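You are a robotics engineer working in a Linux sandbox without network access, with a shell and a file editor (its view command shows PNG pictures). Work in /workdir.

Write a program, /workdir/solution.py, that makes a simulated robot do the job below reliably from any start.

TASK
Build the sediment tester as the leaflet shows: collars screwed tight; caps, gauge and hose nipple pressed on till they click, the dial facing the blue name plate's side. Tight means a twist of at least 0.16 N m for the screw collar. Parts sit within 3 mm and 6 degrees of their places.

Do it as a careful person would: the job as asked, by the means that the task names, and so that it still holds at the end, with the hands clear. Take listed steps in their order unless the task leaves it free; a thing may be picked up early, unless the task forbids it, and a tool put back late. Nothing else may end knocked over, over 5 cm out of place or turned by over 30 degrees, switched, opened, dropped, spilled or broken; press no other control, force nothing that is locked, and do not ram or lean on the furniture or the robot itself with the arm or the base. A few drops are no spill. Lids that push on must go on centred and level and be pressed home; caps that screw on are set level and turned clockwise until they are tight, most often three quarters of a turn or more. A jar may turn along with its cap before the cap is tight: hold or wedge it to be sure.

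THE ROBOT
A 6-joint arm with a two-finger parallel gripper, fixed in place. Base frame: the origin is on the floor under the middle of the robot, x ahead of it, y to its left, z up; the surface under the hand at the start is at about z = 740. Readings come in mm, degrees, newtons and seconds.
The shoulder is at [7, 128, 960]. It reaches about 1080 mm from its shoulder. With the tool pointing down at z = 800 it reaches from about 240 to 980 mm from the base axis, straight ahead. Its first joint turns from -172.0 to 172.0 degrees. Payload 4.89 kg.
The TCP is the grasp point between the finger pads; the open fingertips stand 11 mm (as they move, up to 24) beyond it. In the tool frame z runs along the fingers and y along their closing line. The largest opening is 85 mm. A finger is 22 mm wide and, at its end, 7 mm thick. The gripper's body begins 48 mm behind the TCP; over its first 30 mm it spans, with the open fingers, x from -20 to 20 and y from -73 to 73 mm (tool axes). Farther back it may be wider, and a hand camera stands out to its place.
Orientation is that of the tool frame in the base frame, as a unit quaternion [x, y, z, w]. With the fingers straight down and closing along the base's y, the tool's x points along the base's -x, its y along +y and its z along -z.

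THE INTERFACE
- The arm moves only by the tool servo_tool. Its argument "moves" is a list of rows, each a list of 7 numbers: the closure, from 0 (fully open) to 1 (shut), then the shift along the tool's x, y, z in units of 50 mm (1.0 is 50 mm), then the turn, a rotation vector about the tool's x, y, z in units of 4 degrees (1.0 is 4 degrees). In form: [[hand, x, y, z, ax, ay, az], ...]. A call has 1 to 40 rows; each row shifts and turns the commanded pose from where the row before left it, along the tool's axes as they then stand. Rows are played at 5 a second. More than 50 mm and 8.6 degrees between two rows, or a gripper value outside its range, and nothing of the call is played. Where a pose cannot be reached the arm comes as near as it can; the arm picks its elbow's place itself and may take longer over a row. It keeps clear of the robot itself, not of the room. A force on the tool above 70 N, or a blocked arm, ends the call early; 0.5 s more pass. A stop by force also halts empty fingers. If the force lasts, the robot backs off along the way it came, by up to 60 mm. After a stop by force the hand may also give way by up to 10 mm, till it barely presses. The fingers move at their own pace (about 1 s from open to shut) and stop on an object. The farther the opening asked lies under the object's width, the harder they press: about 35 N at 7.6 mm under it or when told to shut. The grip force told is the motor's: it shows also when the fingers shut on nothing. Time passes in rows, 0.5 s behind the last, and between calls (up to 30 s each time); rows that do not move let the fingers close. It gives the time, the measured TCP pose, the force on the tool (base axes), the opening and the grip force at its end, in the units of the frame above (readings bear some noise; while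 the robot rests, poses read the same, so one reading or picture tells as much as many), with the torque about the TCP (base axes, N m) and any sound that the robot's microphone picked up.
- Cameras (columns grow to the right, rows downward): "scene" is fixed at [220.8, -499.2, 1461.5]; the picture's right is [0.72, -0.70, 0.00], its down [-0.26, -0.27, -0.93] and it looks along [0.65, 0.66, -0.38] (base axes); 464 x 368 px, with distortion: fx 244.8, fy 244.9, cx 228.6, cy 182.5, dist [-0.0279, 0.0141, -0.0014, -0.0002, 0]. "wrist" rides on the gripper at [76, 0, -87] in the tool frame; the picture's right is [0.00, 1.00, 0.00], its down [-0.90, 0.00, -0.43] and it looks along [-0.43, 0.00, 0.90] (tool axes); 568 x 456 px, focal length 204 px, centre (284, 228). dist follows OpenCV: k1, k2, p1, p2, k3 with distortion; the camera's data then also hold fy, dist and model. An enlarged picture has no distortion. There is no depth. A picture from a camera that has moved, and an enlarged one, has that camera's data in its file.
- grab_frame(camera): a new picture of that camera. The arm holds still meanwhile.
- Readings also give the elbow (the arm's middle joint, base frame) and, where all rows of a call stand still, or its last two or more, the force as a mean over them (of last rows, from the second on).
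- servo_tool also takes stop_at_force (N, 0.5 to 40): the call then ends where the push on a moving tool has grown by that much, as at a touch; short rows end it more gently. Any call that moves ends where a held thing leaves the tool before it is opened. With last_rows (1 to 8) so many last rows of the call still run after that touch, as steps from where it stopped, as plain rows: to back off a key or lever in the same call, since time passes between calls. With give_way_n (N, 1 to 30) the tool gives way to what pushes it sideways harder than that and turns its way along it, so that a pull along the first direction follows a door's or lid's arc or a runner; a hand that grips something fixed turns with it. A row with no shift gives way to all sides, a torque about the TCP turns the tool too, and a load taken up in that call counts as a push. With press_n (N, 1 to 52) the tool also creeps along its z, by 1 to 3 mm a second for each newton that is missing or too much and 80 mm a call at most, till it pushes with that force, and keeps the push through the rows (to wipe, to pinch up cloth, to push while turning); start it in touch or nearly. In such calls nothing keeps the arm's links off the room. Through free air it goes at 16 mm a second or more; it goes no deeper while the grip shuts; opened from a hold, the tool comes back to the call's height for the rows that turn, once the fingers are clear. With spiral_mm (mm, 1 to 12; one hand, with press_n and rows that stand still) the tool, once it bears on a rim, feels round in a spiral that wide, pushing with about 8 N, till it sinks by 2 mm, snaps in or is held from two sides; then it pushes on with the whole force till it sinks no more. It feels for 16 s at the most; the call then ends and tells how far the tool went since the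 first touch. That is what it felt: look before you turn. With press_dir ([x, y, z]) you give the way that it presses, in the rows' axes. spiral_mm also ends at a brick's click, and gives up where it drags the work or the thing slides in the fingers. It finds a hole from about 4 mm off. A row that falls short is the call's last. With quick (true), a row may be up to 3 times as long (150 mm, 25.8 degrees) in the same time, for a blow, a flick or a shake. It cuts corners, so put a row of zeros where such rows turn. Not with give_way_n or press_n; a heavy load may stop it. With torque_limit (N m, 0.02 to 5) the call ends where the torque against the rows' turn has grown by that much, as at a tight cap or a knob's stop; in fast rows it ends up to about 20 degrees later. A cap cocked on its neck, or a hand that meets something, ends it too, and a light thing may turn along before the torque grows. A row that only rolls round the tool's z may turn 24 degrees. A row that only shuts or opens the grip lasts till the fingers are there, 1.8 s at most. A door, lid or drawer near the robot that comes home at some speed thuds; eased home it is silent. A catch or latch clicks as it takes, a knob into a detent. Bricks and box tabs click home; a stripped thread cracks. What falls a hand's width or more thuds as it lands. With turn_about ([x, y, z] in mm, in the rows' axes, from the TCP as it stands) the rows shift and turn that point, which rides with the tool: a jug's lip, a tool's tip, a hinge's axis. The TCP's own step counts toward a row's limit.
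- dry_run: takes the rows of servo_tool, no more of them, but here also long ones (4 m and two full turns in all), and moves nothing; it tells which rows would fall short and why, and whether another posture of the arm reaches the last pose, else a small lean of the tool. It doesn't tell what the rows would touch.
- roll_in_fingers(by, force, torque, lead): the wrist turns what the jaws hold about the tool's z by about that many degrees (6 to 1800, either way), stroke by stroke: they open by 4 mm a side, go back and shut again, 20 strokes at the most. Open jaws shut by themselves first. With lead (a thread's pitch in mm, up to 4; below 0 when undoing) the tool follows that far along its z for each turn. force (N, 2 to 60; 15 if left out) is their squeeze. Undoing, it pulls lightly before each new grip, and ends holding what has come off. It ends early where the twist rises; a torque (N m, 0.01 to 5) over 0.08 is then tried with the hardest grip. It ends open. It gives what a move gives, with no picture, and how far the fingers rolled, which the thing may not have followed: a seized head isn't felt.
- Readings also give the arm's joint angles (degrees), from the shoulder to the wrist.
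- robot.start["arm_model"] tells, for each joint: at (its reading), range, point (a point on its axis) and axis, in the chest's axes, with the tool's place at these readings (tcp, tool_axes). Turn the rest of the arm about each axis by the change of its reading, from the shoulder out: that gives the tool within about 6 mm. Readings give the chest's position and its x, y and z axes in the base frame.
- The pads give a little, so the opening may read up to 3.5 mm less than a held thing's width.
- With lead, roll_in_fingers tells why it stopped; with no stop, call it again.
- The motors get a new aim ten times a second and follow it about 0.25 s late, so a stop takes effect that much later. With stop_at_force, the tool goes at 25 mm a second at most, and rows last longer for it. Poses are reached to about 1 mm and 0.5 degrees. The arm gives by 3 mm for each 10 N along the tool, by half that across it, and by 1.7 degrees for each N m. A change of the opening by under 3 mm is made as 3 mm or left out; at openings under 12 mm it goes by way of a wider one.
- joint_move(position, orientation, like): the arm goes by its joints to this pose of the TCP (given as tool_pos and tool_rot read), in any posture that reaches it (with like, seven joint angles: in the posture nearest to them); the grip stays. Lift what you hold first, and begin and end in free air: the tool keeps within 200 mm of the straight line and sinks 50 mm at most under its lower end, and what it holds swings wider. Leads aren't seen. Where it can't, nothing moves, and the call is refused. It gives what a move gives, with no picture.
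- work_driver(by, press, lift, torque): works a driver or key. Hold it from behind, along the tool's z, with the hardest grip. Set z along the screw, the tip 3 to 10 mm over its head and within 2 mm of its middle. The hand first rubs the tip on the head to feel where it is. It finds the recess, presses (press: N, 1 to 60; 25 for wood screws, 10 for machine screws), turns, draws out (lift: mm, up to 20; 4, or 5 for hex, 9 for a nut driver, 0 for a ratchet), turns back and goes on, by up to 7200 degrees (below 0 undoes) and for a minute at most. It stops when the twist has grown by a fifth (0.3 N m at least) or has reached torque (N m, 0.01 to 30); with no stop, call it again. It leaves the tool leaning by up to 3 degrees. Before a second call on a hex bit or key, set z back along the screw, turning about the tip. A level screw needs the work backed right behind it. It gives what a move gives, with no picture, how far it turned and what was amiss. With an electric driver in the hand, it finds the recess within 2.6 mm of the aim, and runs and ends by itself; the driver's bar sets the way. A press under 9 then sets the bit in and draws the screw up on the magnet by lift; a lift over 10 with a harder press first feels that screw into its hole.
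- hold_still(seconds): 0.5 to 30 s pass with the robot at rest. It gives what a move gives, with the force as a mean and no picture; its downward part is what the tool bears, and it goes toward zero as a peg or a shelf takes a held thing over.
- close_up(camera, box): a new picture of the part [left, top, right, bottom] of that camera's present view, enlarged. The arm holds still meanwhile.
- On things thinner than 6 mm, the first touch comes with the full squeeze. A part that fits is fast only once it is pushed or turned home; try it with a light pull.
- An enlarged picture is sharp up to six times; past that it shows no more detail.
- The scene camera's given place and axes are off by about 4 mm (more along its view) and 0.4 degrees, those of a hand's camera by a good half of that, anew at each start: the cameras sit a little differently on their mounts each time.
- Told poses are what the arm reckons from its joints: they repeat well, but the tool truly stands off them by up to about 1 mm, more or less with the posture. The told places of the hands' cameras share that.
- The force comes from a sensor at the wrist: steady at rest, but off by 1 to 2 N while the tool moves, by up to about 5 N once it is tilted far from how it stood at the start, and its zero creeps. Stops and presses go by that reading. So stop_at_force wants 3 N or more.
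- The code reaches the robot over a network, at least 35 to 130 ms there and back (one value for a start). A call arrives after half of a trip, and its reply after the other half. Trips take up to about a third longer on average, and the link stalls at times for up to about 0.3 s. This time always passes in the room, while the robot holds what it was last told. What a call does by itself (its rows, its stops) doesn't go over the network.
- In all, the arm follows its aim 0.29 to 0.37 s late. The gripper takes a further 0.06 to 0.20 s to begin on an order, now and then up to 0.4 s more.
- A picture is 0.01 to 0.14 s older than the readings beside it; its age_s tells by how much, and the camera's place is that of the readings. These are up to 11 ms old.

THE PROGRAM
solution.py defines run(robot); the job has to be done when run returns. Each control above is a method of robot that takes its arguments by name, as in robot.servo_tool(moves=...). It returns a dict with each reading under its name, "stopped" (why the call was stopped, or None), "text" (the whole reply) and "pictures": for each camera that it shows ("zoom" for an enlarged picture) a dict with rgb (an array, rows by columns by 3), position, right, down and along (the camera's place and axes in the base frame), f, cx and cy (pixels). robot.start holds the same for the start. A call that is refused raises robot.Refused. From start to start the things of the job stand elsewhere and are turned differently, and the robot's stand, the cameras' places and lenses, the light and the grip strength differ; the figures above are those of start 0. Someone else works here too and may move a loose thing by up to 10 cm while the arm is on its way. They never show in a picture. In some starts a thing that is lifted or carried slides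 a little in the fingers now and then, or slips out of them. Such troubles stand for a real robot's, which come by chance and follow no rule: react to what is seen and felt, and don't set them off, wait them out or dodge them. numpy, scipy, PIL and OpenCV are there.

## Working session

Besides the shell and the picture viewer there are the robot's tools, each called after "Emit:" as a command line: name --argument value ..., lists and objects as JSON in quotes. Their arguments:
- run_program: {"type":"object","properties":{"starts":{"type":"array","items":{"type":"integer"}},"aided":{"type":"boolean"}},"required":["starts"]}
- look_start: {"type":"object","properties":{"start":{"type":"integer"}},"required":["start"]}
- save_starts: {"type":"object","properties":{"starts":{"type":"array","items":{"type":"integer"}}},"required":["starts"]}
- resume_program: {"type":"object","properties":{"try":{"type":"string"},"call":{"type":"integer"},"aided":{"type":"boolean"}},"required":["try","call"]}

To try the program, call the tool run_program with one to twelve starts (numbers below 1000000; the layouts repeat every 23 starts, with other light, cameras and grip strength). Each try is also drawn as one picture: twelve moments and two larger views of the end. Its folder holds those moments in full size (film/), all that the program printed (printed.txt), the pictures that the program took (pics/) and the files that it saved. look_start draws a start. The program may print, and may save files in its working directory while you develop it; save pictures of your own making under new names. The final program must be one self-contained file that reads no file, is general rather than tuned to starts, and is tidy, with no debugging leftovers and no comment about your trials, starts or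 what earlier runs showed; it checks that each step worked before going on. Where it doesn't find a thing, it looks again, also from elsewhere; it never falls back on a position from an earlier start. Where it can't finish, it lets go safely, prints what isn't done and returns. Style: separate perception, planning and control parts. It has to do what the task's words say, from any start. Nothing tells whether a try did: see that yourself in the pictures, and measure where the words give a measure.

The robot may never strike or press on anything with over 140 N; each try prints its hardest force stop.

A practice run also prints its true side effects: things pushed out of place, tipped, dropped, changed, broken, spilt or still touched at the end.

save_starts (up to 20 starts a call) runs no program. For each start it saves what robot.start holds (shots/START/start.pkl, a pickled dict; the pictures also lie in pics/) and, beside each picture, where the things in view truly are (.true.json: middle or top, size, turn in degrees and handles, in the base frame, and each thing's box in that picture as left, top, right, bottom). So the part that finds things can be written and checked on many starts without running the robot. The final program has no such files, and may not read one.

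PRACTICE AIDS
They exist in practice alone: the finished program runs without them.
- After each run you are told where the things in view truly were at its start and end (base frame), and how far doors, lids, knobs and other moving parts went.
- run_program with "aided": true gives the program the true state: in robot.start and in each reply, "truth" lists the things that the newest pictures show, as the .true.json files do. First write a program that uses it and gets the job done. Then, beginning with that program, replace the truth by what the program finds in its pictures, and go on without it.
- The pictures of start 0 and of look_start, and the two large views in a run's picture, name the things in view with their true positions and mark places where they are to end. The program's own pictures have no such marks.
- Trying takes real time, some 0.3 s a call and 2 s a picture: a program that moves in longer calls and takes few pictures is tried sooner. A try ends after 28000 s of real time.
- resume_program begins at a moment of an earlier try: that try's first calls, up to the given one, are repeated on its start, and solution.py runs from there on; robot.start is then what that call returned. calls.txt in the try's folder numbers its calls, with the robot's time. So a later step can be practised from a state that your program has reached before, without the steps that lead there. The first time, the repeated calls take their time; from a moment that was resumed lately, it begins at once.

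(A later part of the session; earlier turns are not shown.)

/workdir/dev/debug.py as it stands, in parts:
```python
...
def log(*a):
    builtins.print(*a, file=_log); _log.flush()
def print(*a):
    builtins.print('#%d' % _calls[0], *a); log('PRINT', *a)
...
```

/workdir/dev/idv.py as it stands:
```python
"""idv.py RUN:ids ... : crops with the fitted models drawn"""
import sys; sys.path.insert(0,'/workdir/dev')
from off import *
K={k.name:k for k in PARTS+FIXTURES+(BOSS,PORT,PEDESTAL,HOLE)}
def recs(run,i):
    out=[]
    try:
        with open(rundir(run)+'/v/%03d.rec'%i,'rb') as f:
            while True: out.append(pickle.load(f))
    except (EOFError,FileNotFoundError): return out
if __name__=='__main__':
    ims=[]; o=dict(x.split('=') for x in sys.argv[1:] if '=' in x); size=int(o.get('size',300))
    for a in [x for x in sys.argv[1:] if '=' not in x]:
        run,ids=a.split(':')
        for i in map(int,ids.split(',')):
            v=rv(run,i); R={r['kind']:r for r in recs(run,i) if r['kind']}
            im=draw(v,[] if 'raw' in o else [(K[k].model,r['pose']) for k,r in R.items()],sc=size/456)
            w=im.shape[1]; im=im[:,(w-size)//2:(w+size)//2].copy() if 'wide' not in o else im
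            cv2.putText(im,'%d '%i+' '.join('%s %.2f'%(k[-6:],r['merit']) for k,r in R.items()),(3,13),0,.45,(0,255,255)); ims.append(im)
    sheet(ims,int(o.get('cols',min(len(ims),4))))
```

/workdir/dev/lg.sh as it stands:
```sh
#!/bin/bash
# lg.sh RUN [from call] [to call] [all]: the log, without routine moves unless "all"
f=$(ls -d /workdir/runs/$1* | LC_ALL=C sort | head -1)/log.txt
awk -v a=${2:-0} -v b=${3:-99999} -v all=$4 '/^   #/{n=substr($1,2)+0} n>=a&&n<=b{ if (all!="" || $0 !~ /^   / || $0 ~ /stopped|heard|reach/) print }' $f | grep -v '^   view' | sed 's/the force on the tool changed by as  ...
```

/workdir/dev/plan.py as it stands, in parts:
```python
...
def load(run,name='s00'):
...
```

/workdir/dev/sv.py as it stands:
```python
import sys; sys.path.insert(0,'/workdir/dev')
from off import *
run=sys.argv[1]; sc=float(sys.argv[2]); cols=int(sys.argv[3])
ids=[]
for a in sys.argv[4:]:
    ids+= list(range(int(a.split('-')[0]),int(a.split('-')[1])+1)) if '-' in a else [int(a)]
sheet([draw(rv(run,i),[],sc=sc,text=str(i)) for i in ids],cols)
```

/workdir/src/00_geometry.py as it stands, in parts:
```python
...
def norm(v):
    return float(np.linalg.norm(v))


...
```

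View /tmp/m.png

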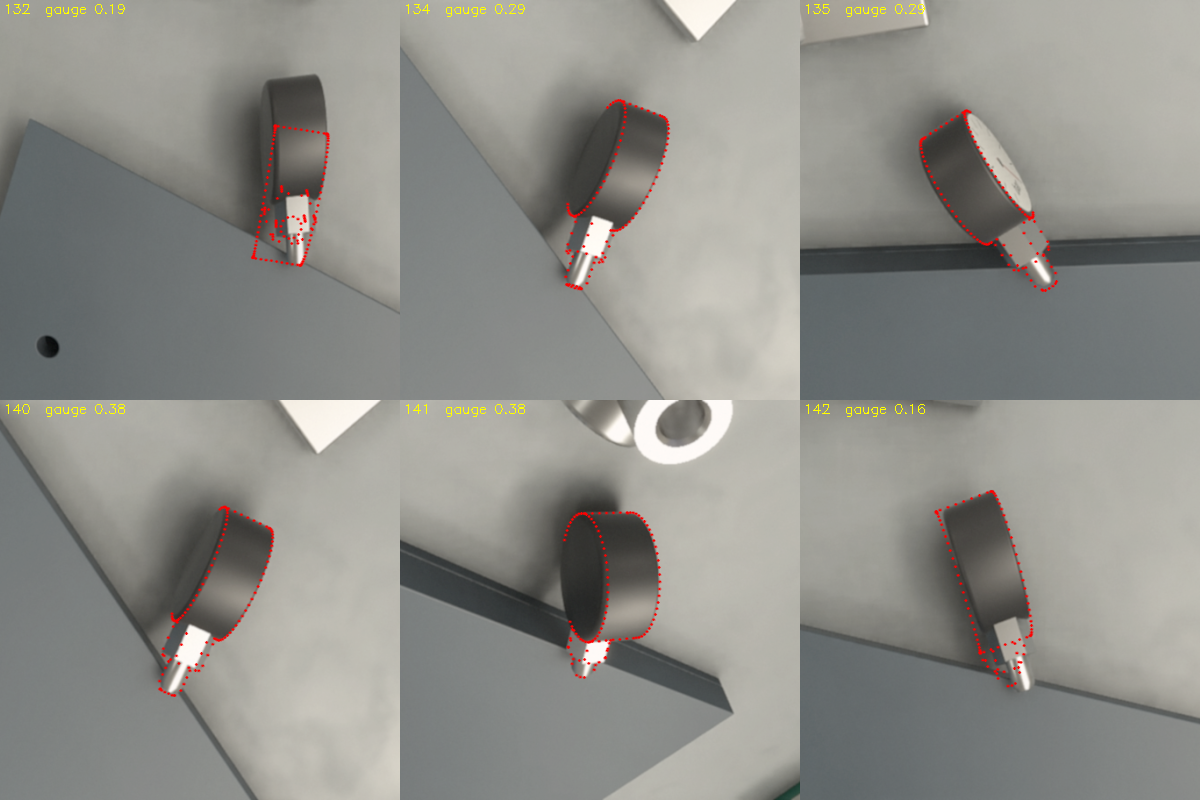

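```bash
cd /workdir && python3 dev/idv.py 046_start15:154,155,159,160 cols=4 size=330; cat dev/plan.py; sed -n '/^class Grip/,/^class Thing/p' src/10_models.py | head -230
```

```text
import sys,time; sys.path.insert(0,'/workdir/dev')
from off import *
K={k.name:k for k in PARTS+FIXTURES+(BOSS,PORT,PEDESTAL,HOLE)}
def load(run,name='s00'):
    d=pickle.load(open(glob.glob('/workdir/runs/%s*'%run)[0]+'/%s.pkl'%name,'rb'))
    s=Scene(); s.bench=d['bench']; s.grey=d['grey']; s.bare=d['bare'].astype(float); s.bare=s.bare[np.linalg.norm(s.bare[:,:2],axis=1)<820]
    s.things=[Thing(K[n],p) for n,p,_ in d['things']]; s.seats=seats_on(s.of(MANIFOLD)[0])
    for t,(_,_,i) in sorted(zip(s.things,d['things']),key=lambda x:x[1][2] or 0):
        if i is not None: s.seats[i].fill(t); s.seats[i].done=True
    for t,f in zip(s.things,d.get('flags',())): t.propped,t.trusted=f
    L=Linkage.__new__(Linkage); L.__dict__.update(d['link']); s.L=L
    return s,d
def desc(L,st):
    t=st.tool
    return 'lean %2.0f roll %4.0f open %.0f c %.1f'%(angle_between(t[:3,2],-Z),L.roll(t),st.opening,st.cost)
def tell(L,p):
    if not p: return 'NONE'
    t=p.thing
    return '%-13s %s tilt %3.0f %s c%.1f H %s %s | %s | %s'%(t.kind.name,np.round(t.middle),t.tilt,'seat' if p.places.final else 'hole' if p.places.seat else 'park',p.cost,np.round(p.held[:3,3]),np.round(p.held[:3,2],1),desc(L,p.take),desc(L,p.leave))
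def simulate(s,only=None,show=print):
    L=s.L; P=Planner(s,L); ok=True
    for seat in s.open_seats:
        if only and seat.kind not in only:
            t=s.loose(seat.kind)[0]; t.pose=shifted(seat.pose,-5.9*Z*(t.kind is COLLAR)); seat.fill(t); continue
        for n in range(5):
            seat.tries+=1; t0=time.time(); p=P.next_transfer(seat); show('%.0fs'%(time.time()-t0),tell(L,p))
            if not p: ok=False; break
            t=p.thing; t.pose=p.leave.tool@p.held
            if p.places.final: seat.fill(t); t.pose=shifted(seat.pose,-5.9*Z*(t.kind is COLLAR)); break
        else: ok=False
    return ok
class Grip:
    """Where the jaws can close on a part: across a centre, on two lines of contact of some half length.

    bites tell how far the fingertips may go beyond the centre; cost ranks the grips of one part.
    """

    def __init__(self, centre, closing, width, line, half, bites, cost=0.0):
        self.centre, self.closing, self.width = np.array(centre, float), closing, width
        self.line, self.half, self.bites, self.cost = line, half, bites, cost

    def tools(self):
        """The tool's poses in the part's frame, with their costs."""
        for side, pitch in itertools.product((1, -1), np.arange(0, 360, 7.5)):
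            axes = with_axis(self.centre, side * self.closing, Z) @ turn(Z, pitch) @ turn(X, 90)
            contact = np.linspace(-self.half, self.half, 21)[:, None] * (self.line @ axes[:3, :3])
            for (rank, bite), offset in itertools.product(enumerate(self.bites), (0, -5, 5)):
                on_pad = (np.abs(contact[:, 0] - offset) < 10) & (contact[:, 2] < bite - 1.5) & (contact[:, 2] > bite - 36)
                overlap = 2 * self.half * on_pad.mean()
                if overlap >= min(3.0, 1.9 * self.half):
                    yield (axes @ frame((offset, 0, bite - fingertip(self.width))),
                           self.cost + 8 / min(overlap, 20) + 0.1 * rank + 0.15 * abs(offset))


class Nip:
    """A grip for a thin disc on a flat top. The fingers' ends are bevelled, so they lean and catch it with a corner.

    The corners stop just short of the top; the last of that way is gone by feel.
    """

    def __init__(self, width):
        self.width = width

    def tools(self):
        for side, (lean, cost) in itertools.product((1, -1), ((48, 5), (42, 8), (54, 5), (35, 11))):
            yield tool_down(2 * Z, 0, side * lean) @ frame((-11 * side, 0, -fingertip(self.width))), cost


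class Face:
    """A round, flat face of a part that is either plain or has dark marks on it; the pose's z points out of it."""

    def __init__(self, pose, radius, marked, hole=0.0):
        grid = np.mgrid[-radius:radius:1.1, -radius:radius:1.1, 0:1].reshape(3, -1).T
        radii = np.linalg.norm(grid, axis=1)
        self.points, self.normal, self.marked = carry(pose, grid[(radii >= hole) & (radii < radius)]), pose[:3, 2], marked


HUES = ("green", "blue", "amber")


class Kind:
    """A kind of thing: its looks, the room it takes, its grips and the ways it comes to rest.

    tilts are the angles (about its x) at which it lies on a flat top, perch is its height in its place on a board.
    """

    def __init__(self, name, model, blocks, colour=None, count=1, grips=(), tilts=(), perch=None, faces=(), is_round=True):
        self.name, self.model, self.blocks, self.colour, self.count = name, model, blocks, colour, count
        self.grips, self.perch, self.faces, self.is_round = grips, perch, faces, is_round
        self.hue, self.top = colour if colour in HUES else None, float(model.skin[:, 2].max())
        self.rests = [self.set_down(turn(X, tilt)) for tilt in tilts]
        self.spins = np.array([turn(Z, a) for a in range(0, 360, 15 if is_round else 360)])

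    def set_down(self, pose):
        """The pose, raised or lowered till the thing's lowest point is at height 0."""
        return shifted(pose, -carry(pose, self.model.skin)[:, 2].min() * Z)


def board(name, length, width):
    top, foot = (rectangle(-length / 2, length / 2, -width / 2, width / 2, z) for z in (BOARD_TOP, 0))
    block = box(length, width, 0, BOARD_TOP)
    return Kind(name, Model([], top + foot, cores=[block]), [block], is_round=False)


# Each part has z along its axis, pointing up once it is fitted. Its origin is the middle
# of the face that it is fitted by, or of the shoulder above its stem.
SUPPORT = Kind(
    "pad support",
    Model([Solid([(0, -14), (4.5, -14), (6, -12.5), (6, 0), (19, 0), (19, 10.4), (17.1, 10.4), (16.3, 9.2), (16.3, 8.9),
                  (0, 8.9)], rings=(1, 4, 5, 6), walls=(2, 4))], dots=[(3.4 * ring, 8.9) for ring in range(5)]),
    [cylinder(19, 0, 10.4), cylinder(6, -14, 0)], "grey", 3, tilts=(0, 44, 90, 180), perch=0,
    faces=[Face(frame(8.9 * Z), 13, True)],
    grips=[Grip((0, 0, 5.2), Y, 38, Z, 5.2, (6, 3, 1))])
PAD = Kind(
    "cotton pad", Model([Solid([(0, 0), (15.95, 0), (15.95, 2), (0, 2)], rings=(1, 2))]),
    [cylinder(16, 0, 2)], "white", 3, tilts=(0,), perch=10, faces=[Face(frame(2 * Z), 13, False)],
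    grips=[Grip((0, 0, 1), Y, 32, Z, 1, (3.5,)), Nip(32)])
FUNNEL = Kind(
    "filter funnel",
    Model([Solid([(19.6, 0), (22, 0), (22, 9), (16.5, 9), (16.5, 75), (14.4, 75), (14.4, 5), (19.6, 5)],
                 rings=(1, 2, 4, 5), walls=(1, 3))]),
    [cylinder(22, 0, 9), cylinder(16.5, 9, 75)], "amber", 3, tilts=(0, 94.8, 180),
    grips=[Grip((0, 0, 54), Y, 33, Z, 20, (12, 7)), Grip((0, 0, 38), Y, 33, Z, 20, (9, 4), 0.5)])
COLLAR = Kind(
    "screw collar",
    Model([Solid([(24.2, 0), (27, 0), (27.8, 1), (27.8, 26.5), (27, 27.5), (17.25, 27.5), (17.25, 24.5), (22.2, 24.5),
                  (22.2, 2.5)], rings=(0, 1, 2, 4, 5), walls=(2,))]),
    [cylinder(27.8, 0, 27.5)], "blue", 3, tilts=(0, 90, 180), faces=[Face(frame(27.5 * Z), 25.5, False, hole=19)],
    grips=[Grip((0, 0, 17), Y, 55.5, Z, 10, (7, 3, -1, -3))])
CAP = Kind(
    "dust cap",
    Model([Solid([(17, 0), (20, 0), (20, 11), (19, 12), (0, 12), (0, 8), (17, 8)], rings=(0, 1, 2, 3), walls=(1,))]),
    [cylinder(20, 0, 12)], "green", 3, tilts=(0, 90, 180),
    grips=[Grip((0, 0, 6), Y, 40, Z, 5, (6, 3, 0))])
NIPPLE = Kind(
    "hose nipple",
    Model([Solid([(0, -10.4), (2.6, -10.4), (4, -8.9), (4, 0), (9, 0), (9, 13.9), (5.6, 13.9), (4, 20.9), (5.6, 20.9),
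                  (4, 27.9), (5.6, 27.9), (4, 34.8), (0, 34.8)], rings=(1, 4, 5, 8, 10, 11), walls=(2, 4, 6, 8, 10))]),
    [cylinder(9, 0, 14), cylinder(4, -11, 0), cylinder(5.6, 14, 35)], "white", tilts=(90,),
    grips=[Grip((0, 0, 7), Y, 18, Z, 7, (6, 4, 2)), Grip((0, 0, 29), Y, 11.2, Z, 4, (5,), 4)]
    + [Grip((0, 0, 12), carry(turn(Y, skew), Z), 45.5, Y, 3, (6,), 4 + abs(skew) / 5) for skew in (0, -12, 12, -24, 24)])
# The gauge's dial looks along its -y.
DIAL = frame((0, 0, 31.7)) @ turn(X, 90)
NUT = [7.5 * heading(30 + 60 * i) for i in range(6)]
CASE = Solid([(0, -9), (18.8, -9), (19.8, -8.2), (19.8, 8.2), (18.8, 9), (0, 9)], rings=(2, 3), walls=(2,), pose=DIAL)
STEM = Model([Solid([(0, -11), (2.8, -11), (4, -9.8), (4, 0), (6.5, 0), (6.5, 13), (0, 13)], rings=(1,), walls=(2,))],
             [(c, c + 12 * Z) for c in NUT] + [(NUT[i - 1], NUT[i]) for i in range(6)], cores=[CASE])
GAUGE_BODY = Model([CASE])
GAUGE = Kind(
    "vacuum gauge", Model([CASE] + STEM.solids, STEM.lines),
    [cylinder(20, -9, 9, DIAL), cylinder(8, 0, 12), cylinder(4, -11, 0)], "grey", tilts=(90, -90), is_round=False,
    faces=[Face(DIAL @ frame(9 * Z), 15, True), Face(DIAL @ turn(X, 180) @ frame(9 * Z), 15, False)],
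    grips=[Grip(DIAL[:3, 3], carry(turn(Y, a), X), 40, Y, 7.5, (6, 4, 2)) for a in range(0, 360, 15)]
    + [Grip(DIAL[:3, 3], side * Y, 18, Z, 15, (8,)) for side in (-1, 1)]
    + [Grip((0, 0, 5), X, 14, Z, 5, (6, 4), 3), Grip((0, 0, 20.3), Z, 62.6, Y, 3, (6,), 5)])
PARTS = (SUPPORT, PAD, FUNNEL, COLLAR, CAP, GAUGE, NIPPLE)

BENCH_HEIGHT, BOARD_TOP = 740.0, 20.0
PAD_BOARD, FUNNEL_BOARD = board("pad board", 218, 210), board("funnel board", 250, 210)
PEDESTAL = Kind("pedestal", Model([Solid([(0, -10), (9, -10), (9, 0), (0, 0)])]), [cylinder(9, -10, 0)])
# The funnel board has two empty holes on the side that faces the robot; they take the gauge's and the nipple's stems.
HOLE = Kind("hole", Model([Solid([(0, -15), (9, -15), (9, 0), (4.6, 0), (4.6, -12), (0, -12)], rings=(3,))]), [])
HOLES = [frame((x, -72.3, BOARD_TOP)) for x in (-50, 40)]

# The manifold has its origin on the bench, x toward the pump port and the name plate on the -y side.
STATIONS = [frame((x, 0, 80)) for x in (0, -90, 90)]
PORTS = {GAUGE: frame((-158, 0, 58)), NIPPLE: frame((158, 0, 58))}
PLATE_TOP = 8.0
BOSS_PROFILE = [(0, -30), (9, -30), (9, -22), (22, -18), (22, -2), (20.5, 0), (7.8, 0), (6.7, -1.05), (6.7, -15), (0, -15)]
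PORT_PROFILE = [(0, -15), (9.5, -15), (9.5, 0), (5.5, 0), (4.5, -1.1), (4.5, -12), (0, -12)]
BOSS = Kind("station", Model([Solid(BOSS_PROFILE, rings=(4, 5, 6, 7))]), [])
PORT = Kind("port", Model([Solid(PORT_PROFILE, rings=(2, 3, 4))]), [])
PIPE = cylinder(14, -178, 178, frame((0, 0, 34)) @ turn(Y, 90))
MANIFOLD = Kind(
    "manifold",
    Model([Solid(BOSS_PROFILE, rings=(4, 7), pose=pose) for pose in STATIONS]
          + [Solid(PORT_PROFILE, rings=(2, 4), pose=pose) for pose in PORTS.values()],
          rectangle(-180, 180, -45, 45, PLATE_TOP), cores=[PIPE]),
    [box(360, 90, 0, PLATE_TOP), PIPE] + [box(14, 36, 0, 36, x) for x in (-135, 135)]
    + [cylinder(22, -40, 0, pose) for pose in STATIONS] + [cylinder(9.5, -20, 0, pose) for pose in PORTS.values()],
    is_round=False)
NAME_PLATE = np.array([(x, y, PLATE_TOP) for x in range(-90, 91, 4) for y in (-39, -35, -31)], float)
BOARDS = (PAD_BOARD, FUNNEL_BOARD)
FIXTURES = (*BOARDS, MANIFOLD)


class Thing:
```

View /tmp/m.png

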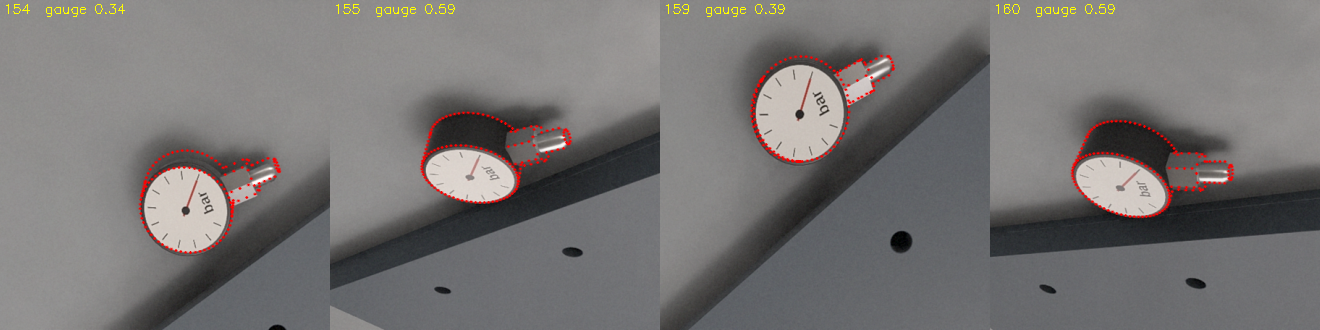

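```bash
cd /workdir && cat > /tmp/a.py <<'E'
import sys; sys.path.insert(0,'/workdir/dev')
from plan import *
s,d=load('046_start15','s1504')
for t in s.things:
    if t.seat is None: print(t.kind.name,np.round(t.middle),round(t.tilt))
E
python3 /tmp/a.py; grep -n "nipple" runs/046_start15/log.txt | head -8 | cut -c1-160;  W=220 dev/lg.sh 046_start15 588 664 | cut -c1-190 | head -60
```

```text
funnel board [962. -56. 750.] 0
manifold [736. 234. 784.] 0
pad board [506. 423. 750.] 0
pedestal [482. 330. 765.] 0
pedestal [412. 446. 765.] 0
pedestal [447. 388. 765.] 0
hose nipple [ 824. -116.  749.] 90
51:SEARCH v17 [735. 233.] ['upport', 'on pad', 'funnel', 'collar', 'st cap', ' gauge', 'nipple']
75:SEARCH v28 [504. 420.] ['upport', 'on pad', 'funnel', 'collar', 'st cap', ' gauge', 'nipple']
95:IDENT v38  [749. 545.] 0.25 hose nipple [784.4 542.2 749.2] tilt 89 dir -54 | 0.20 vacuum gauge [780.4 532.8 749.4] tilt 91 dir 81 1s
101:SEARCH v40 [954. -58.] ['funnel', 'collar', ' gauge', 'nipple']
113:IDENT v46  [ 818. -116.] 0.52 hose nipple [ 823.7 -115.6  749.1] tilt 89 dir -57 1s
118:CROSS v46 v48 1 0.49 hose nipple [ 823.7 -115.5  749.3] tilt 90 dir -57
119:IDENT v48  [ 809. -115.] 0.48 hose nipple [ 823.6 -115.1  749.2] tilt 90 dir -57 0s
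120:CROSS v48 v46 1 0.48 hose nipple [ 823.6 -115.5  749.3] tilt 90 dir -57
FORCED DROP
PRINT vacuum gauge: it is not in the fingers
LOSE vacuum gauge [807.7 -31.2 850.9] tilt 57 dir -63
SEAT 15 vacuum gauge try 2 call 594 14:52:35 cpu 115
IDENT v135 [808. -31.] 2s
IDENT v135 P [808. -31.] 0.19 P vacuum gauge [820.1 -36.5 775.8] tilt 3 dir 47 | 0.15 P vacuum gauge [823. -59.2 754.9] tilt 35 dir 131 3s
FIX v136 funnel board funnel board [962.2 -56. 750.2] tilt 0 dir 137 0.80
SEARCH v136 [953. -51.] [' gauge']
IDENT v137 [762. -106.] 0.42 vacuum gauge [763.4 -108.6 749.2] tilt 90 dir -31 1s
IDENT v137 P [762. -106.] 0.39 P vacuum gauge [763.8 -108.7 748.5] tilt 91 dir -33 | 0.28 P vacuum gauge [764. -104.1 756.5] tilt 76 dir -40 3s
CROSS v137 v138 3 0.44 vacuum gauge [763.4 -108.3 750.1] tilt 91 dir -31 | 0.28 P vacuum gauge [763.1 -109. 750.2] tilt 98 dir -30
IDENT v138 [759. -110.] 0.56 vacuum gauge [763.5 -108. 749.8] tilt 92 dir -29 1s
IDENT v138 P [759. -110.] 0.47 P vacuum gauge [762.8 -108.3 751.8] tilt 95 dir -28 | 0.24 P vacuum gauge [762.1 -107.2 750.3] tilt 76 dir -43 3s
CROSS v138 v137 2 0.44 vacuum gauge [762.9 -108.3 751.2] tilt 93 dir -29 | 0.30 P vacuum gauge [763.4 -108.2 749.9] tilt 99 dir -27
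PLAN 0.7s vacuum gauge [763.4 -108.3 750.1] tilt 91 dir -31 hole [22. 0. 36.] [-0.9 -0. -0.5] | lean 31 roll 7 open 54 c 2.3 | lean 60 roll -1 open 54 c 8.7
STAND v139 hole [876.4 -73.74 760.24] d [0.01 1.41 0.01] axis [-0. -0.1] yaw -42.7 m 0.82
SIGHT v140 vacuum gauge [762.8 -107.5 750.2] tilt 90 dir -30 d [-0.65 0.61 -0.09] rot 0.8 m 0.55
HAND v141 vacuum gauge [20.81 0.44 38.24] d [-2.09 -0.42 2.16] rot [-0. -3. 0.5] m 0.83
HAND v142 vacuum gauge [20.69 0.43 38.4] d [-0.12 -0.01 0.16] rot [0.2 -0.2 0.1] m 0.82
STAND v142 hole [875.19 -73.48 760.44] d [-1.21 0.26 0.2] axis [-0. -0.2] yaw -42.7 m 0.83
 #621 t1185 [854.9 -69.3 809.] F [-1.2 1. 3.1] Tw 0.07 w 39.8 31.6 stopped in row 6: FORCE
 #622 t1187 [854.6 -69. 808.8] F [-1.1 0.7 3.2] Tw 0.06 w 39.8 31.6 stopped in row 7: FORCE
LOWER False [0.15 -0.01 10.25] F [-1.1 0.7 3.2]
HAND v143 vacuum gauge [20.71 0.39 38.37] d [0.02 -0.03 -0.03] rot [0.2 0. 0.1] m 0.82
STAND v143 hole [875.9 -73.67 760.34] d [0.7 -0.19 -0.1] axis [-0.1 -0.2] yaw -42.7 m 0.81
 #632 t1199 [856. -69.5 809.2] F [-1.6 0.9 2.6] Tw 0.07 w 39.8 31.9 stopped in row 6: FORCE
 #633 t1201 [855.7 -69.4 809.1] F [-1.3 0.7 3.] Tw 0.07 w 39.8 31.7 stopped in row 8: FORCE
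LOWER False [0.18 -0.03 10.45] F [-1.3 0.7 3.]
HAND v144 vacuum gauge [20.74 0.39 38.33] d [0.03 -0. -0.04] rot [0.3 0.1 0.3] m 0.81
STAND v144 hole [874.74 -73.42 760.52] d [-1.16 0.25 0.18] axis [-0.1 -0.3] yaw -42.7 m 0.84
 #641 t1210 [854.2 -70.5 809.1] F [-2. 0.5 2.3] Tw 0.08 w 39.8 31.8 stopped in row 6: FORCE
 #642 t1212 [854.2 -70.3 809.] F [-2. 0.9 2.8] Tw 0.07 w 39.8 31.8 stopped in row 8: FORCE
LOWER False [-0.07 -0.14 10.24] F [-2. 0.9 2.8]
HAND v145 vacuum gauge [20.79 0.34 38.25] d [0.06 -0.05 -0.08] rot [0.3 0.2 0.2] m 0.80
STAND v145 hole [875.26 -73.58 760.45] d [0.52 -0.16 -0.07] axis [-0.1 -0.4] yaw -42.7 m 0.85
 #654 t1226 [855.1 -68.8 809.] F [-1.9 1.1 3.2] Tw 0.08 w 39.8 31.5 stopped in row 6: FORCE
 #655 t1228 [854.7 -68.7 808.8] F [-1.7 1.1 3.8] Tw 0.08 w 39.8 31.3 stopped in row 7: FORCE
LOWER False [-0.16 0.04 10.39] F [-1.7 1.1 3.8]
HAND v146 vacuum gauge [20.79 0.34 38.3] d [-0.01 -0. 0.05] rot [0.2 0.1 0.2] m 0.81
STAND v146 hole [874.86 -73.43 760.51] d [-0.4 0.15 0.06] axis [-0.1 -0.5] yaw -42.7 m 0.85
 #662 t1236 [853.6 -69.3 809.1] F [-1.8 1.4 2.5] Tw 0.08 w 39.8 31.8 stopped in row 6: FORCE
 #663 t1238 [853.4 -69.3 809.1] F [-1. 1. 3.4] Tw 0.09 w 39.8 31.8 stopped in row 7: FORCE
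LOWER False [-0.12 0.17 10.32] F [-1. 1. 3.4]
PRINT vacuum gauge: it does not go down into its place
```

```bash
cd /workdir && python3 dev/sv.py 046_start15 0.75 3 40 46 136 152 156 166; grep -n "gauge" runs/046_start15/log.txt | head -16 | cut -c1-160
```

```text
51:SEARCH v17 [735. 233.] ['upport', 'on pad', 'funnel', 'collar', 'st cap', ' gauge', 'nipple']
63:IDENT v23  [680. 214.] 0.11 pad support [707.4 220.5 752.4] tilt 180 dir 109 | 0.10 vacuum gauge [710.2 223.5 757.2] tilt 90 dir -107 4s
75:SEARCH v28 [504. 420.] ['upport', 'on pad', 'funnel', 'collar', 'st cap', ' gauge', 'nipple']
87:IDENT v34  [442. 388.] 1.00 cotton pad [446.8 387.7 771.3] tilt 0 dir 0 | 0.16 vacuum gauge [443.4 400.9 769.3] tilt 91 dir -93 3s
91:IDENT v36  [609. 442.] 0.23 vacuum gauge [579.  462.4 768.5] tilt 87 dir -174 2s
93:IDENT v37  [452. 316.] 0.10 vacuum gauge [478.3 312.3 769.2] tilt 90 dir 65 3s
95:IDENT v38  [749. 545.] 0.25 hose nipple [784.4 542.2 749.2] tilt 89 dir -54 | 0.20 vacuum gauge [780.4 532.8 749.4] tilt 91 dir 81 1s
97:IDENT v39  [633. 384.] 0.20 vacuum gauge [614.3 399.3 768.7] tilt 87 dir 167 3s
101:SEARCH v40 [954. -58.] ['funnel', 'collar', ' gauge', 'nipple']
115:IDENT v47  [ 859. -128.] 0.38 vacuum gauge [ 865.2 -142.2  749.4] tilt 91 dir -78 1s
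123:CROSS v47 v49 1 0.41 vacuum gauge [ 865.3 -142.3  749. ] tilt 91 dir -78
124:IDENT v49  [ 851. -142.] 0.44 vacuum gauge [ 865.  -142.3  749.2] tilt 91 dir -78 1s
125:CROSS v49 v47 1 0.41 vacuum gauge [ 865.3 -142.3  749. ] tilt 91 dir -78
821:SEAT 15 vacuum gauge try 1 call 582 14:52:09 cpu 113
822:PLAN 1.0s vacuum gauge [ 865.3 -142.3  749. ] tilt 91 dir -78 seat [ 17. -16.  37.] [-0.7  0.5 -0.5] | lean 39 roll 73 open 49 c 3.8 | lean 58 roll 21 open 
828:SIGHT v134 vacuum gauge [ 864.4 -141.8  749. ] tilt 91 dir -78 d [-1.02  0.51  0.2 ] rot 0.8 m 0.39
```

View /tmp/m.png

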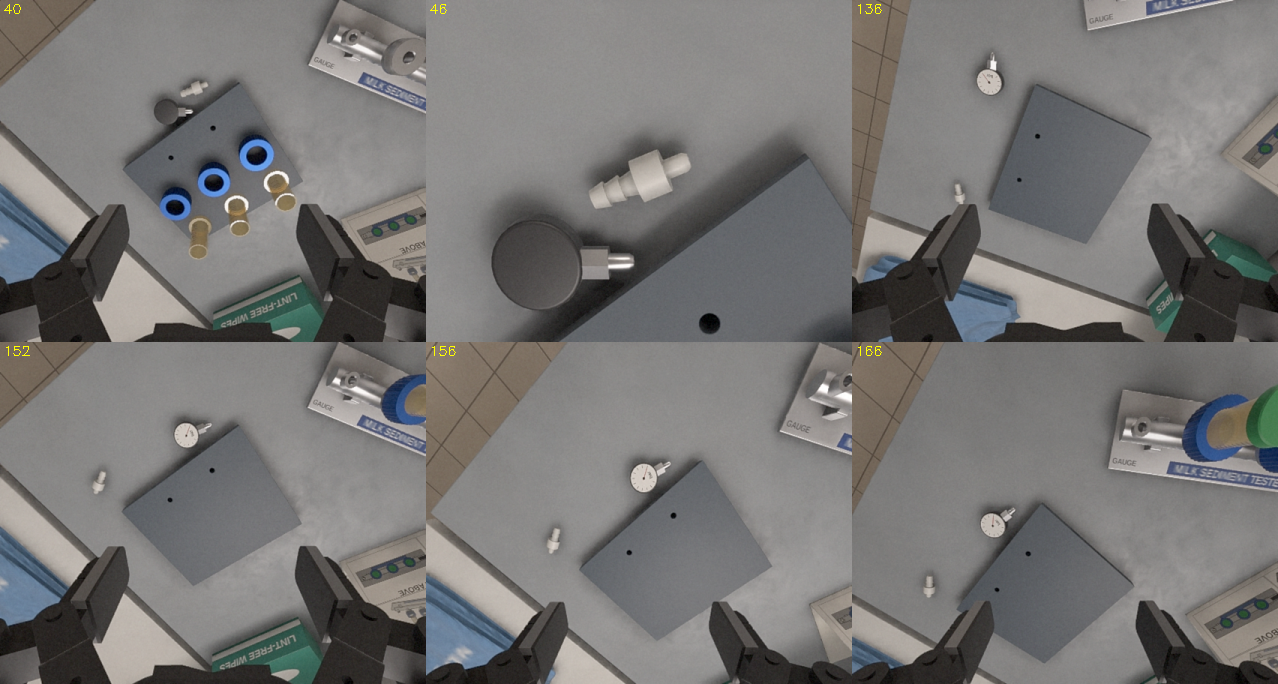

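```bash
cd /workdir && W=170 dev/lg.sh 046_start14 668 680 all | head -22;  echo; W=170 dev/lg.sh 046_start0 694 706 all | head -22; echo; W=170 dev/lg.sh 046_start14 800 825 all | head -40
```

```text
 #668 t1345 [716.4 86.9 814.7] F [0.3 0.4 0.2] Tw -0.02 w 31.7 0.1
 #669 t1346 [717.4 86.5 807.9] F [0.5 0.8 -0.1] Tw -0.00 w 31.7 0.0
 #670 t1348 [717.5 86.4 808.] F [0.9 0.4 0.2] Tw -0.02 w 18.0 39.9
 #671 t1350 [717.2 86.3 832.4] F [1.1 0. -0.1] Tw -0.02 w 18.0 39.1
 #672 t1358 [709.5 200. 892.8] F [0.3 0.1 -0.7] Tw -0.00 w 18.0 39.7
 #673 t1364 [693.5 270.9 870.4] F [0.5 0.5 -0.9] Tw -0.00 w 18.0 39.6
HAND v170 vacuum gauge [7.48 -0.12 40.74] d [3.32 -0.02 -6.74] rot [-0.2 0. 0.5] m 0.49
 #675 t1366 [689.9 272.9 864.7] F [-0. 0.8 -0.9] Tw 0.01 w 18.0 40.2
HAND v171 vacuum gauge [7.44 -0.18 40.82] d [-0.03 -0.06 0.08] rot [0.1 0. 0.1] m 0.56
STAND v171 port [691.4 272.24 798.74] d [0.02 -0.02 0.04] axis [-0. -0.2] yaw 150.0 m 0.73
 #677 t1368 [690.4 273. 856.9] F [0.6 0.4 0.2] Tw -0.00 w 18.0 39.2 stopped in row 3: FORCE
PRINT vacuum gauge: a move ended early (stopped in row 3: FORCE
 #678 t1369 [690.4 273. 856.9] F [0.5 0.2 0.2] Tw -0.00 w 18.0 39.4
 #679 t1371 [689.6 272.8 881.1] F [0.1 0.1 -0.9] Tw -0.01 w 18.0 39.5
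 #680 t1380 [713.8 152.1 849.6] F [0.4 -0.1 -0.1] Tw -0.01 w 18.0 39.5

 #694 t1406 [511.8 168.3 860.8] F [-1.9 -0.8 -2.3] Tw -0.03 w 39.6 34.6
HAND v174 vacuum gauge [-11.87 -20.94 31.79] d [0.39 0.11 -0.37] rot [0. 0.1 -0.] m 0.76
STAND v174 port [521.32 158.29 798.37] d [-0.01 0.04 0.04] axis [-0.2 -0.] yaw 58.7 m 0.69
 #696 t1408 [511.6 168.3 848.5] F [-2.4 -1.1 -2.9] Tw -0.05 w 39.6 34.7
 #697 t1409 [511.2 168.2 848.8] F [-1.6 -1.4 -2.6] Tw -0.01 w 39.6 34.6
 #698 t1411 [511. 169.2 842.9] F [-1.4 0.1 -3.6] Tw -0.04 w 39.6 35.3 stopped in row 7: FORCE
 #699 t1413 [510.6 169.5 842.] F [-1.8 0. -0.4] Tw -0.00 w 39.6 34.4 stopped in row 8: FORCE
LOWER False [-0.37 1.12 6.47] F [-1.8 0. -0.4]
 #700 t1414 [510.9 168.7 859.6] F [-2.1 -1.6 -2.6] Tw -0.04 w 39.3 34.8
 #701 t1416 [511.8 168.1 859.8] F [-1.9 -1.6 -3.7] Tw -0.02 w 39.3 34.9
HAND v175 vacuum gauge [-11.75 -20.9 31.49] d [0.13 0.04 -0.31] rot [-0. -0.2 0.1] m 0.77
STAND v175 port [521.32 158.32 798.4] d [-0.01 0.03 0.03] axis [-0.2 -0.] yaw 58.7 m 0.70
 #703 t1418 [511.3 167.8 848.8] F [-2.5 -1.1 -2.7] Tw -0.01 w 39.3 35.0 stopped in row 3: FORCE
PRINT vacuum gauge: a move ended early (stopped in row 3: FORCE
 #704 t1419 [511.4 167.9 848.6] F [-2.3 -1.2 -2.8] Tw 0.00 w 39.3 35.1
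 #705 t1421 [511.2 167.6 873.6] F [-1.9 -1.2 -3.2] Tw -0.04 w 39.3 34.8
 #706 t1430 [532.2 143.2 954.6] F [0.1 -0.6 -1.2] Tw -0.04 w 39.3 35.0

 #800 t1616 [405.6 423.7 835.1] F [0.9 -1.5 0.2] Tw 0.06 w 18.0 39.7
 #801 t1619 [405.7 423.6 821.7] F [1.3 -1.3 1.7] Tw 0.05 w 18.0 39.8 stopped in row 14: FORCE
LOWER True [0.23 0.13 -0.19] F [1.3 -1.3 1.7]
 #802 t1620 [405.7 423.6 821.7] F [1. -1.3 1.1] Tw 0.05 w 32.4 0.0
 #803 t1623 [384.3 411.3 865.6] F [0.8 -1.3 0.] Tw 0.03 w 32.4 0.0
STAND v192 hose nipple [418.4 431.37 798.82] d [0.72 0.81 -0.18] axis [-0.1 -0.3] yaw -149.9 m 0.53
INSPECT hose nipple off [0.94 0.93 -0.37] tilt 0.3 m 0.45
 #805 t1625 [417.6 430.8 882.7] F [0.2 0.3 0.3] Tw -0.01 w 0.0 28.3
 #806 t1627 [418.1 431.2 865.] F [0.5 0. 0.3] Tw 0.02 w 0.0 28.8
 #807 t1631 [418.5 431.2 856.2] F [0.1 0.1 1.5] Tw 0.00 w 0.0 29.9 heard: snap stopped in row 18: FORCE
 #808 t1632 [417.7 430.8 861.2] F [0.2 0.3 -0.2] Tw -0.00 w 0.0 28.9
 #809 t1635 [417.9 431. 856.3] F [0.4 0.6 0.7] Tw -0.01 w 0.0 27.7 stopped in row 13: FORCE
 #810 t1637 [417.9 431.1 907.7] F [0.9 0.6 0.] Tw -0.01 w 0.0 28.5
STAND v193 hose nipple [418.06 430.88 798.76] d [0.6 0.44 -0.43] axis [-0.8 -0.2] yaw -149.9 m 0.60
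LOSE hose nipple [417.9 430.8 811.] tilt 1 dir -150
INSPECT hose nipple off [0.6 0.44 -0.43] tilt 0.8 m 0.00
PRINT hose nipple: it does not sit in its place
 #812 t1639 [417.9 431.1 907.7] F [1.1 0.7 -0.2] Tw -0.02 w 0.0 28.3
SEAT 16 hose nipple try 2 call 812 14:56:30 cpu 208
 #813 t1641 [492. 417.9 951.4] F [1. 0.5 0.4] Tw -0.00 w 85.2 0.1
IDENT v194 [418. 431.] 0.53 hose nipple [418.4 430.9 811.4] tilt 0 dir 150 0s
IDENT v194 P [418. 431.] 0.26 P hose nipple [414.7 434.2 824.2] tilt 155 dir 145 | 0.26 P hose nipple [420. 431.1 775.3] tilt 158 dir -21 2s
 #815 t1646 [359. 389.1 910.9] F [0.2 -1.4 0.5] Tw 0.05 w 85.2 0.1
CROSS v194 v195 1 0.51 hose nipple [418.4 431. 810.5] tilt 0 dir 150
IDENT v195 [470. 451.] 0.46 hose nipple [417.1 430.5 811.2] tilt 0 dir 150 1s
IDENT v195 P [470. 451.] 0.43 P hose nipple [422.2 432.6 805.6] tilt 2 dir -0 | 0.40 P hose nipple [418.3 431. 800.7] tilt 176 dir 20 2s
CROSS v195 v194 3 0.51 hose nipple [418.4 431. 810.4] tilt 0 dir 150 | 0.43 P hose nipple [418.4 431. 810.1] tilt 0 dir -0
 #817 t1652 [417.7 430.9 882.6] F [0.4 0.3 0.] Tw -0.00 w 0.0 29.4
 #818 t1654 [418.1 431.2 864.9] F [0.3 0.4 0.9] Tw 0.01 w 0.0 29.8
 #819 t1658 [418.1 431.3 856.3] F [0.6 0.8 2.1] Tw 0.02 w 0.0 29.7 stopped in row 18: FORCE
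 #820 t1659 [418.1 431.3 861.3] F [0.4 0.3 0.3] Tw -0.01 w 0.0 29.8
 #821 t1662 [417.9 430.3 856.4] F [0.6 0.2 0.7] Tw -0.00 w 0.0 29.3 stopped in row 11: FORCE
 #822 t1664 [418.2 431.1 907.5] F [0.8 0.1 -0.6] Tw -0.01 w 0.0 29.9
STAND v196 hose nipple [418.1 430.9 798.74] d [0.64 0.45 -0.45] axis [-0.8 -0.2] yaw 150.0 m 0.60
INSPECT hose nipple off [0.64 0.45 -0.45] tilt 0.9 m 0.49
 #824 t1666 [418.2 431.1 1070.6] F [0.8 0. -0.9] Tw -0.00 w 0.0 29.4
 #825 t1668 [570.1 357.6 993.7] F [0.9 0.1 0.] Tw -0.01 w 85.2 0.0
REVIEW ['t cap 0.65', 't cap 0.63', 't cap 0.62', 'gauge 0.42', 'ipple 0.55']
PRINT The tester is built.
PRINT views 197 real 2340 cpu 215
```

```bash
cd /workdir && W=170 dev/lg.sh 046_start14 150 164 all | head -22;  echo; W=170 dev/lg.sh 046_start0 132 142 all | head -18; echo; grep -n "PRINT" runs/046_start21/log.txt
```

```text
 #151 t287 [454.1 687.3 786.6] F [-0.8 -1.4 -0.1] Tw 0.02 w 23.5 0.1
FORCED DROP
PRINT pad support: it is not in the fingers
 #152 t288 [454.1 687.3 786.5] F [-0.8 -1.4 -0.1] Tw 0.01 w 23.5 0.0
LOSE pad support [457.1 692.5 771.7] tilt 180 dir 64
 #153 t291 [441.2 665.8 830.] F [-0.2 -0.8 0.3] Tw 0.03 w 23.5 0.0
SEAT 2 pad support try 2 call 153 14:27:02 cpu 83
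 #154 t294 [417.3 699.7 907.] F [0.1 -1.4 -0.4] Tw 0.03 w 85.2 0.0
IDENT v76 [455. 688.] 0.69 pad support [456.2 693.2 753.1] tilt 180 dir 66 | 0.21 pad support [451.7 687.5 752.8] tilt 0 dir -0 1s
IDENT v76 P [455. 688.] 0.70 P pad support [456. 692.9 753.7] tilt 180 dir 63 | 0.26 P pad support [454.2 689.4 764.4] tilt 159 dir 62 1s
 #156 t300 [428.5 693.9 942.1] F [0.5 0. 0.1] Tw -0.02 w 85.2 0.1
CROSS v76 v77 2 0.52 pad support [456. 692.8 753.7] tilt 180 dir 60 | 0.46 P pad support [456. 692.7 753.9] tilt 180 dir 5
IDENT v77 [457. 693.] 0.39 pad support [455.9 692.6 752.9] tilt 180 dir -145 1s
IDENT v77 P [457. 693.] 0.43 P pad support [456. 692.7 752.] tilt 174 dir -167 | 0.28 P pad support [456.8 692.2 759.2] tilt 173 dir 156 1s
CROSS v77 v76 3 0.52 pad support [456. 692.8 753.7] tilt 180 dir 170 | 0.46 P pad support [456. 692.7 753.9] tilt 180 dir 110
PLAN 1.1s pad support [456. 692.8 753.7] tilt 180 dir 60 park [2. 0. 17.] [0.5 -0. 0.9] | lean 30 roll 21 open 52 c 5.0 | lean 60 roll 22 open 52 c 9.8
 #158 t308 [428.3 677.7 811.] F [0.1 -1.6 0.8] Tw 0.03 w 52.3 0.1
SIGHT v78 pad support [456. 692.8 753.7] tilt 180 dir 60 d [0. 0. 0.] rot 0.0 m 0.03
 #160 t311 [447. 688.4 773.7] F [-0.2 -1.4 1.1] Tw 0.06 w 52.3 0.1
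 #161 t313 [450.2 690.2 767.7] F [0.2 -0.9 0.5] Tw 0.04 w 52.3 0.0
 #162 t315 [450.3 690.2 767.7] F [0. -1.2 0.6] Tw 0.06 w 24.5 0.0
LOSE pad support [456. 692.8 753.7] tilt 180 dir 60

 #132 t252 [556.1 213.8 845.6] F [-0.1 0.8 0.5] Tw 0.00 w 51.9 0.1
 #133 t254 [555. 207.2 895.2] F [-0.6 0.2 0.4] Tw -0.01 w 51.9 0.1
STAND v69 pad support [556.74 216.72 820.5] d [0.21 -0.06 -0.17] axis [-0.2 -0.2] yaw 73.5 m 0.97
INSPECT pad support off [0.11 0.25 0.06] tilt 0.3 m 0.81
SEAT 2 pad support try 1 call 134 14:26:27 cpu 83
PLAN 0.6s pad support [360.7 630.4 752.6] tilt 0 dir 0 seat [0. -0. 25.] [-0. 0. -1.] | lean 0 roll 8 open 52 c 0.7 | lean 0 roll 7 open 52 c 1.7
 #135 t258 [671. 375.5 883.3] F [0.5 0.3 0.6] Tw -0.00 w 85.2 0.0
STAND v70 station [649.96 370.66 820.47] d [-1. 0.11 0.15] axis [-0.1 0.1] yaw 58.7 m 0.69
 #137 t262 [360.3 630. 828.5] F [-0.2 0.3 -0.1] Tw 0.01 w 51.9 0.1
SIGHT v71 pad support [360.3 629.7 752.9] tilt 0 dir 45 d [-0.46 -0.8 0.26] rot 0.1 m 0.87
 #139 t264 [359.8 628.9 785.5] F [0.4 0.2 0.1] Tw -0.01 w 51.9 0.0
 #140 t266 [360. 629.3 778.7] F [0.7 0.2 -0.5] Tw -0.00 w 51.9 0.1
 #141 t268 [360. 629.3 778.7] F [0.9 0.1 -0.5] Tw -0.00 w 24.0 0.2
LOSE pad support [360.3 629.7 752.9] tilt 0 dir 45
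PRINT pad support: the fingers do not close on it
 #142 t269 [360. 629.3 778.7] F [0.9 0.1 -0.5] Tw -0.01 w 24.0 0.0

232:PRINT pad support: it is not in the fingers
291:PRINT pad support: it is not in the fingers
383:PRINT cotton pad: it is not in the fingers
435:PRINT cotton pad: it is not in the fingers
780:PRINT cotton pad: a move ended early (stopped in row 10: the force on the tool changed by as much as was asked; the commanded pose now lies on the row's line, as far along as the tool got)
819:PRINT cotton pad: it has slid too far in the fingers
873:PRINT cotton pad: it is not in the fingers
898:PRINT filter funnel: the arm does not get there
996:PRINT filter funnel: it does not sit in its place
1193:PRINT screw collar: it is not in the fingers
1218:PRINT screw collar: it is not in the fingers
1478:PRINT vacuum gauge: it is not in the fingers
1615:PRINT The tester is built.
1616:PRINT views 328 real 2748 cpu 289
```

```bash
cd /workdir && W=170 dev/lg.sh 046_start0 142 158 | head -14 | cut -c1-150; python3 - <<'E'
import re,glob,numpy as np
for f in sorted(glob.glob('/workdir/runs/04[1456]_*/log.txt')):
    for l in open(f):
        m=re.match(r'HAND v(\d+) (.*?) \[(.*?)\] d \[(.*?)\] rot \[(.*?)\] m (.*)',l)
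        if m:
            d=np.array(m[4].split(),float); r=np.array(m[5].split(),float)
            if np.linalg.norm(d)>2.3 or np.linalg.norm(r)>4: print(f.split('/')[3],m[1],m[2][-7:],np.round(np.array(m[3].split(),float)),np.round(d,1),r,m[6])
E
```

```text
SEAT 2 pad support try 2 call 143 14:26:43 cpu 84
IDENT v72 [360. 630.] 1s
IDENT v72 P [360. 630.] 1s
FIX v73 pad board pad board [437.2 450.6 750.3] tilt 0 dir 47 0.61
SEARCH v73 [435. 450.] ['upport']
IDENT v74 [439. 632.] 0.71 pad support [447.6 639.8 752.6] tilt 0 dir -0 | 0.36 pad support [449.6 647.2 759.3] tilt 89 dir -103 1s
IDENT v74 P [439. 632.] 0.70 P pad support [447.3 638.7 754.3] tilt 0 dir 0 | 0.38 P pad support [448.8 643. 759.] tilt 174 dir -86 1s
CROSS v74 v75 2 0.79 pad support [447.3 639.4 753.] tilt 0 dir -0 | 0.69 P pad support [447.5 639.4 753.1] tilt 1 dir 0
PLAN 0.6s pad support [447.3 639.4 753.] tilt 0 dir -0 seat [0. -0. 25.] [-0. 0. -1.] | lean 0 roll 3 open 52 c 0.7 | lean 0 roll -8 open 52 c 1.7
STAND v76 station [650.04 370.43 820.6] d [0.08 -0.22 0.13] axis [-0.1 0.1] yaw 58.7 m 0.70
SIGHT v77 pad support [447. 639.1 752.9] tilt 0 dir 45 d [-0.33 -0.27 -0.08] rot 0.0 m 0.94
041_start1 117 m gauge [-22.  16.  15.] [ 0.7  0.6 -1.6] [ 1.3 -3.8  0.5] 0.70
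041_start1 120 m gauge [-14. -19.  38.] [ 0.6 -3.1 -1.4] [ 3.8 -3.4  5.4] 0.59
041_start1 126 m gauge [-19.  -3.  40.] [-4.6 12.5  2.5] [-16.8  -2.6 -16.7] 0.62
041_start1 131 m gauge [-19.  -3.  42.] [-3.8 12.5  2. ] [-17.6  -3.4 -16.7] 0.59
041_start2 66 support [ 1. -0. 28.] [1.6 0.2 4.4] [ 0.1 -0.6 -0. ] 0.77
041_start4 123  nipple [ 6. -0. 25.] [-1.9 -0.5  2.9] [ 0.  -2.9 -0.1] 0.50
041_start5 238 m gauge [  1. -28.  19.] [ 11.3  -5.8 -16.6] [16.6 -0.4 14.9] 0.55
041_start5 261 m gauge [ -2. -29.  27.] [ 8.8 -6.8 -8.7] [16.  -2.2 18.2] 0.51
041_start5 283 m gauge [ -2. -30.  28.] [ 8.4 -7.2 -8.2] [16.9 -0.2 16.4] 0.45
041_start7 118 m gauge [-8. 26. 33.] [ 6.3  9.2 -6.7] [-17.    0.3 -17.1] 0.52
041_start7 122 m gauge [-8. 26. 32.] [ 6.5 10.2 -6.9] [-16.9   0.4 -16.7] 0.58
041_start7 127 m gauge [-8. 26. 33.] [ 6.3  9.9 -7. ] [-16.9  -0.3 -16.9] 0.61
044_start1 53 m gauge [-21.  17.  16.] [ 0.9  0.6 -1.6] [ 0.  -3.8 -1.5] 0.79
044_start15 58 m gauge [ 15. -15.  39.] [-1.9  0.9  1.6] [-0.  -2.4  0.6] 0.79
044_start19 60 m gauge [-3.  1. 57.] [-7.   0.5  9.9] [ -1.  -15.8  -1.7] 0.49
044_start19 111  nipple [16.  0. 19.] [ 9.1  0.3 -3.1] [-0.   0.3 -0.3] 0.52
044_start3 63 m gauge [15.  9. 43.] [-1.9  0.9  1.2] [-0.8 -0.7  2.4] 0.69
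044_start5 96 m gauge [-10.  -0.  46.] [-12.9  -0.7  -1.9] [  0.1 -24.    1.3] 0.50
045_start12 127  collar [ 1. -0. 43.] [0.1 0.2 5.4] [-0.6 -0.7  0. ] 0.52
045_start12 159  collar [ 0.  0. 40.] [0.3 0.7 2.2] [-0.   0.2  0. ] 0.57
045_start5 240 m gauge [15. 10. 43.] [-0.9  2.2  0.9] [-2.1  0.2  2.7] 0.74
046_start0 173 m gauge [-12. -21.  32.] [ 2.2  1.3 -5.5] [ 0.1 -3.2 -0.1] 0.65
046_start0 188 m gauge [ -7. -22.  33.] [ 1.1  0.8 -2.6] [-0.3 -1.8  0.7] 0.57
046_start1 162 m gauge [-21.  16.  16.] [ 0.6  0.3 -1.7] [-0.4 -4.  -0.5] 0.77
046_start14 170 m gauge [ 7. -0. 41.] [ 3.3 -0.  -6.7] [-0.2  0.   0.5] 0.49
046_start15 141 m gauge [21.  0. 38.] [-2.1 -0.4  2.2] [-0.  -3.   0.5] 0.83
046_start16 145  nipple [ 4.  0. 25.] [-1.9 -0.1  2.5] [-0.   0.2 -0.5] 0.52
046_start21 225 ton pad [-6.  1. 22.] [ 5.1 -0.5 -1.6] [  0.  -14.2   0. ] 0.51
046_start22 87  funnel [-5. -0. 62.] [ 1.4 -0.8 -2.6] [0.4 2.1 0.1] 0.67
```

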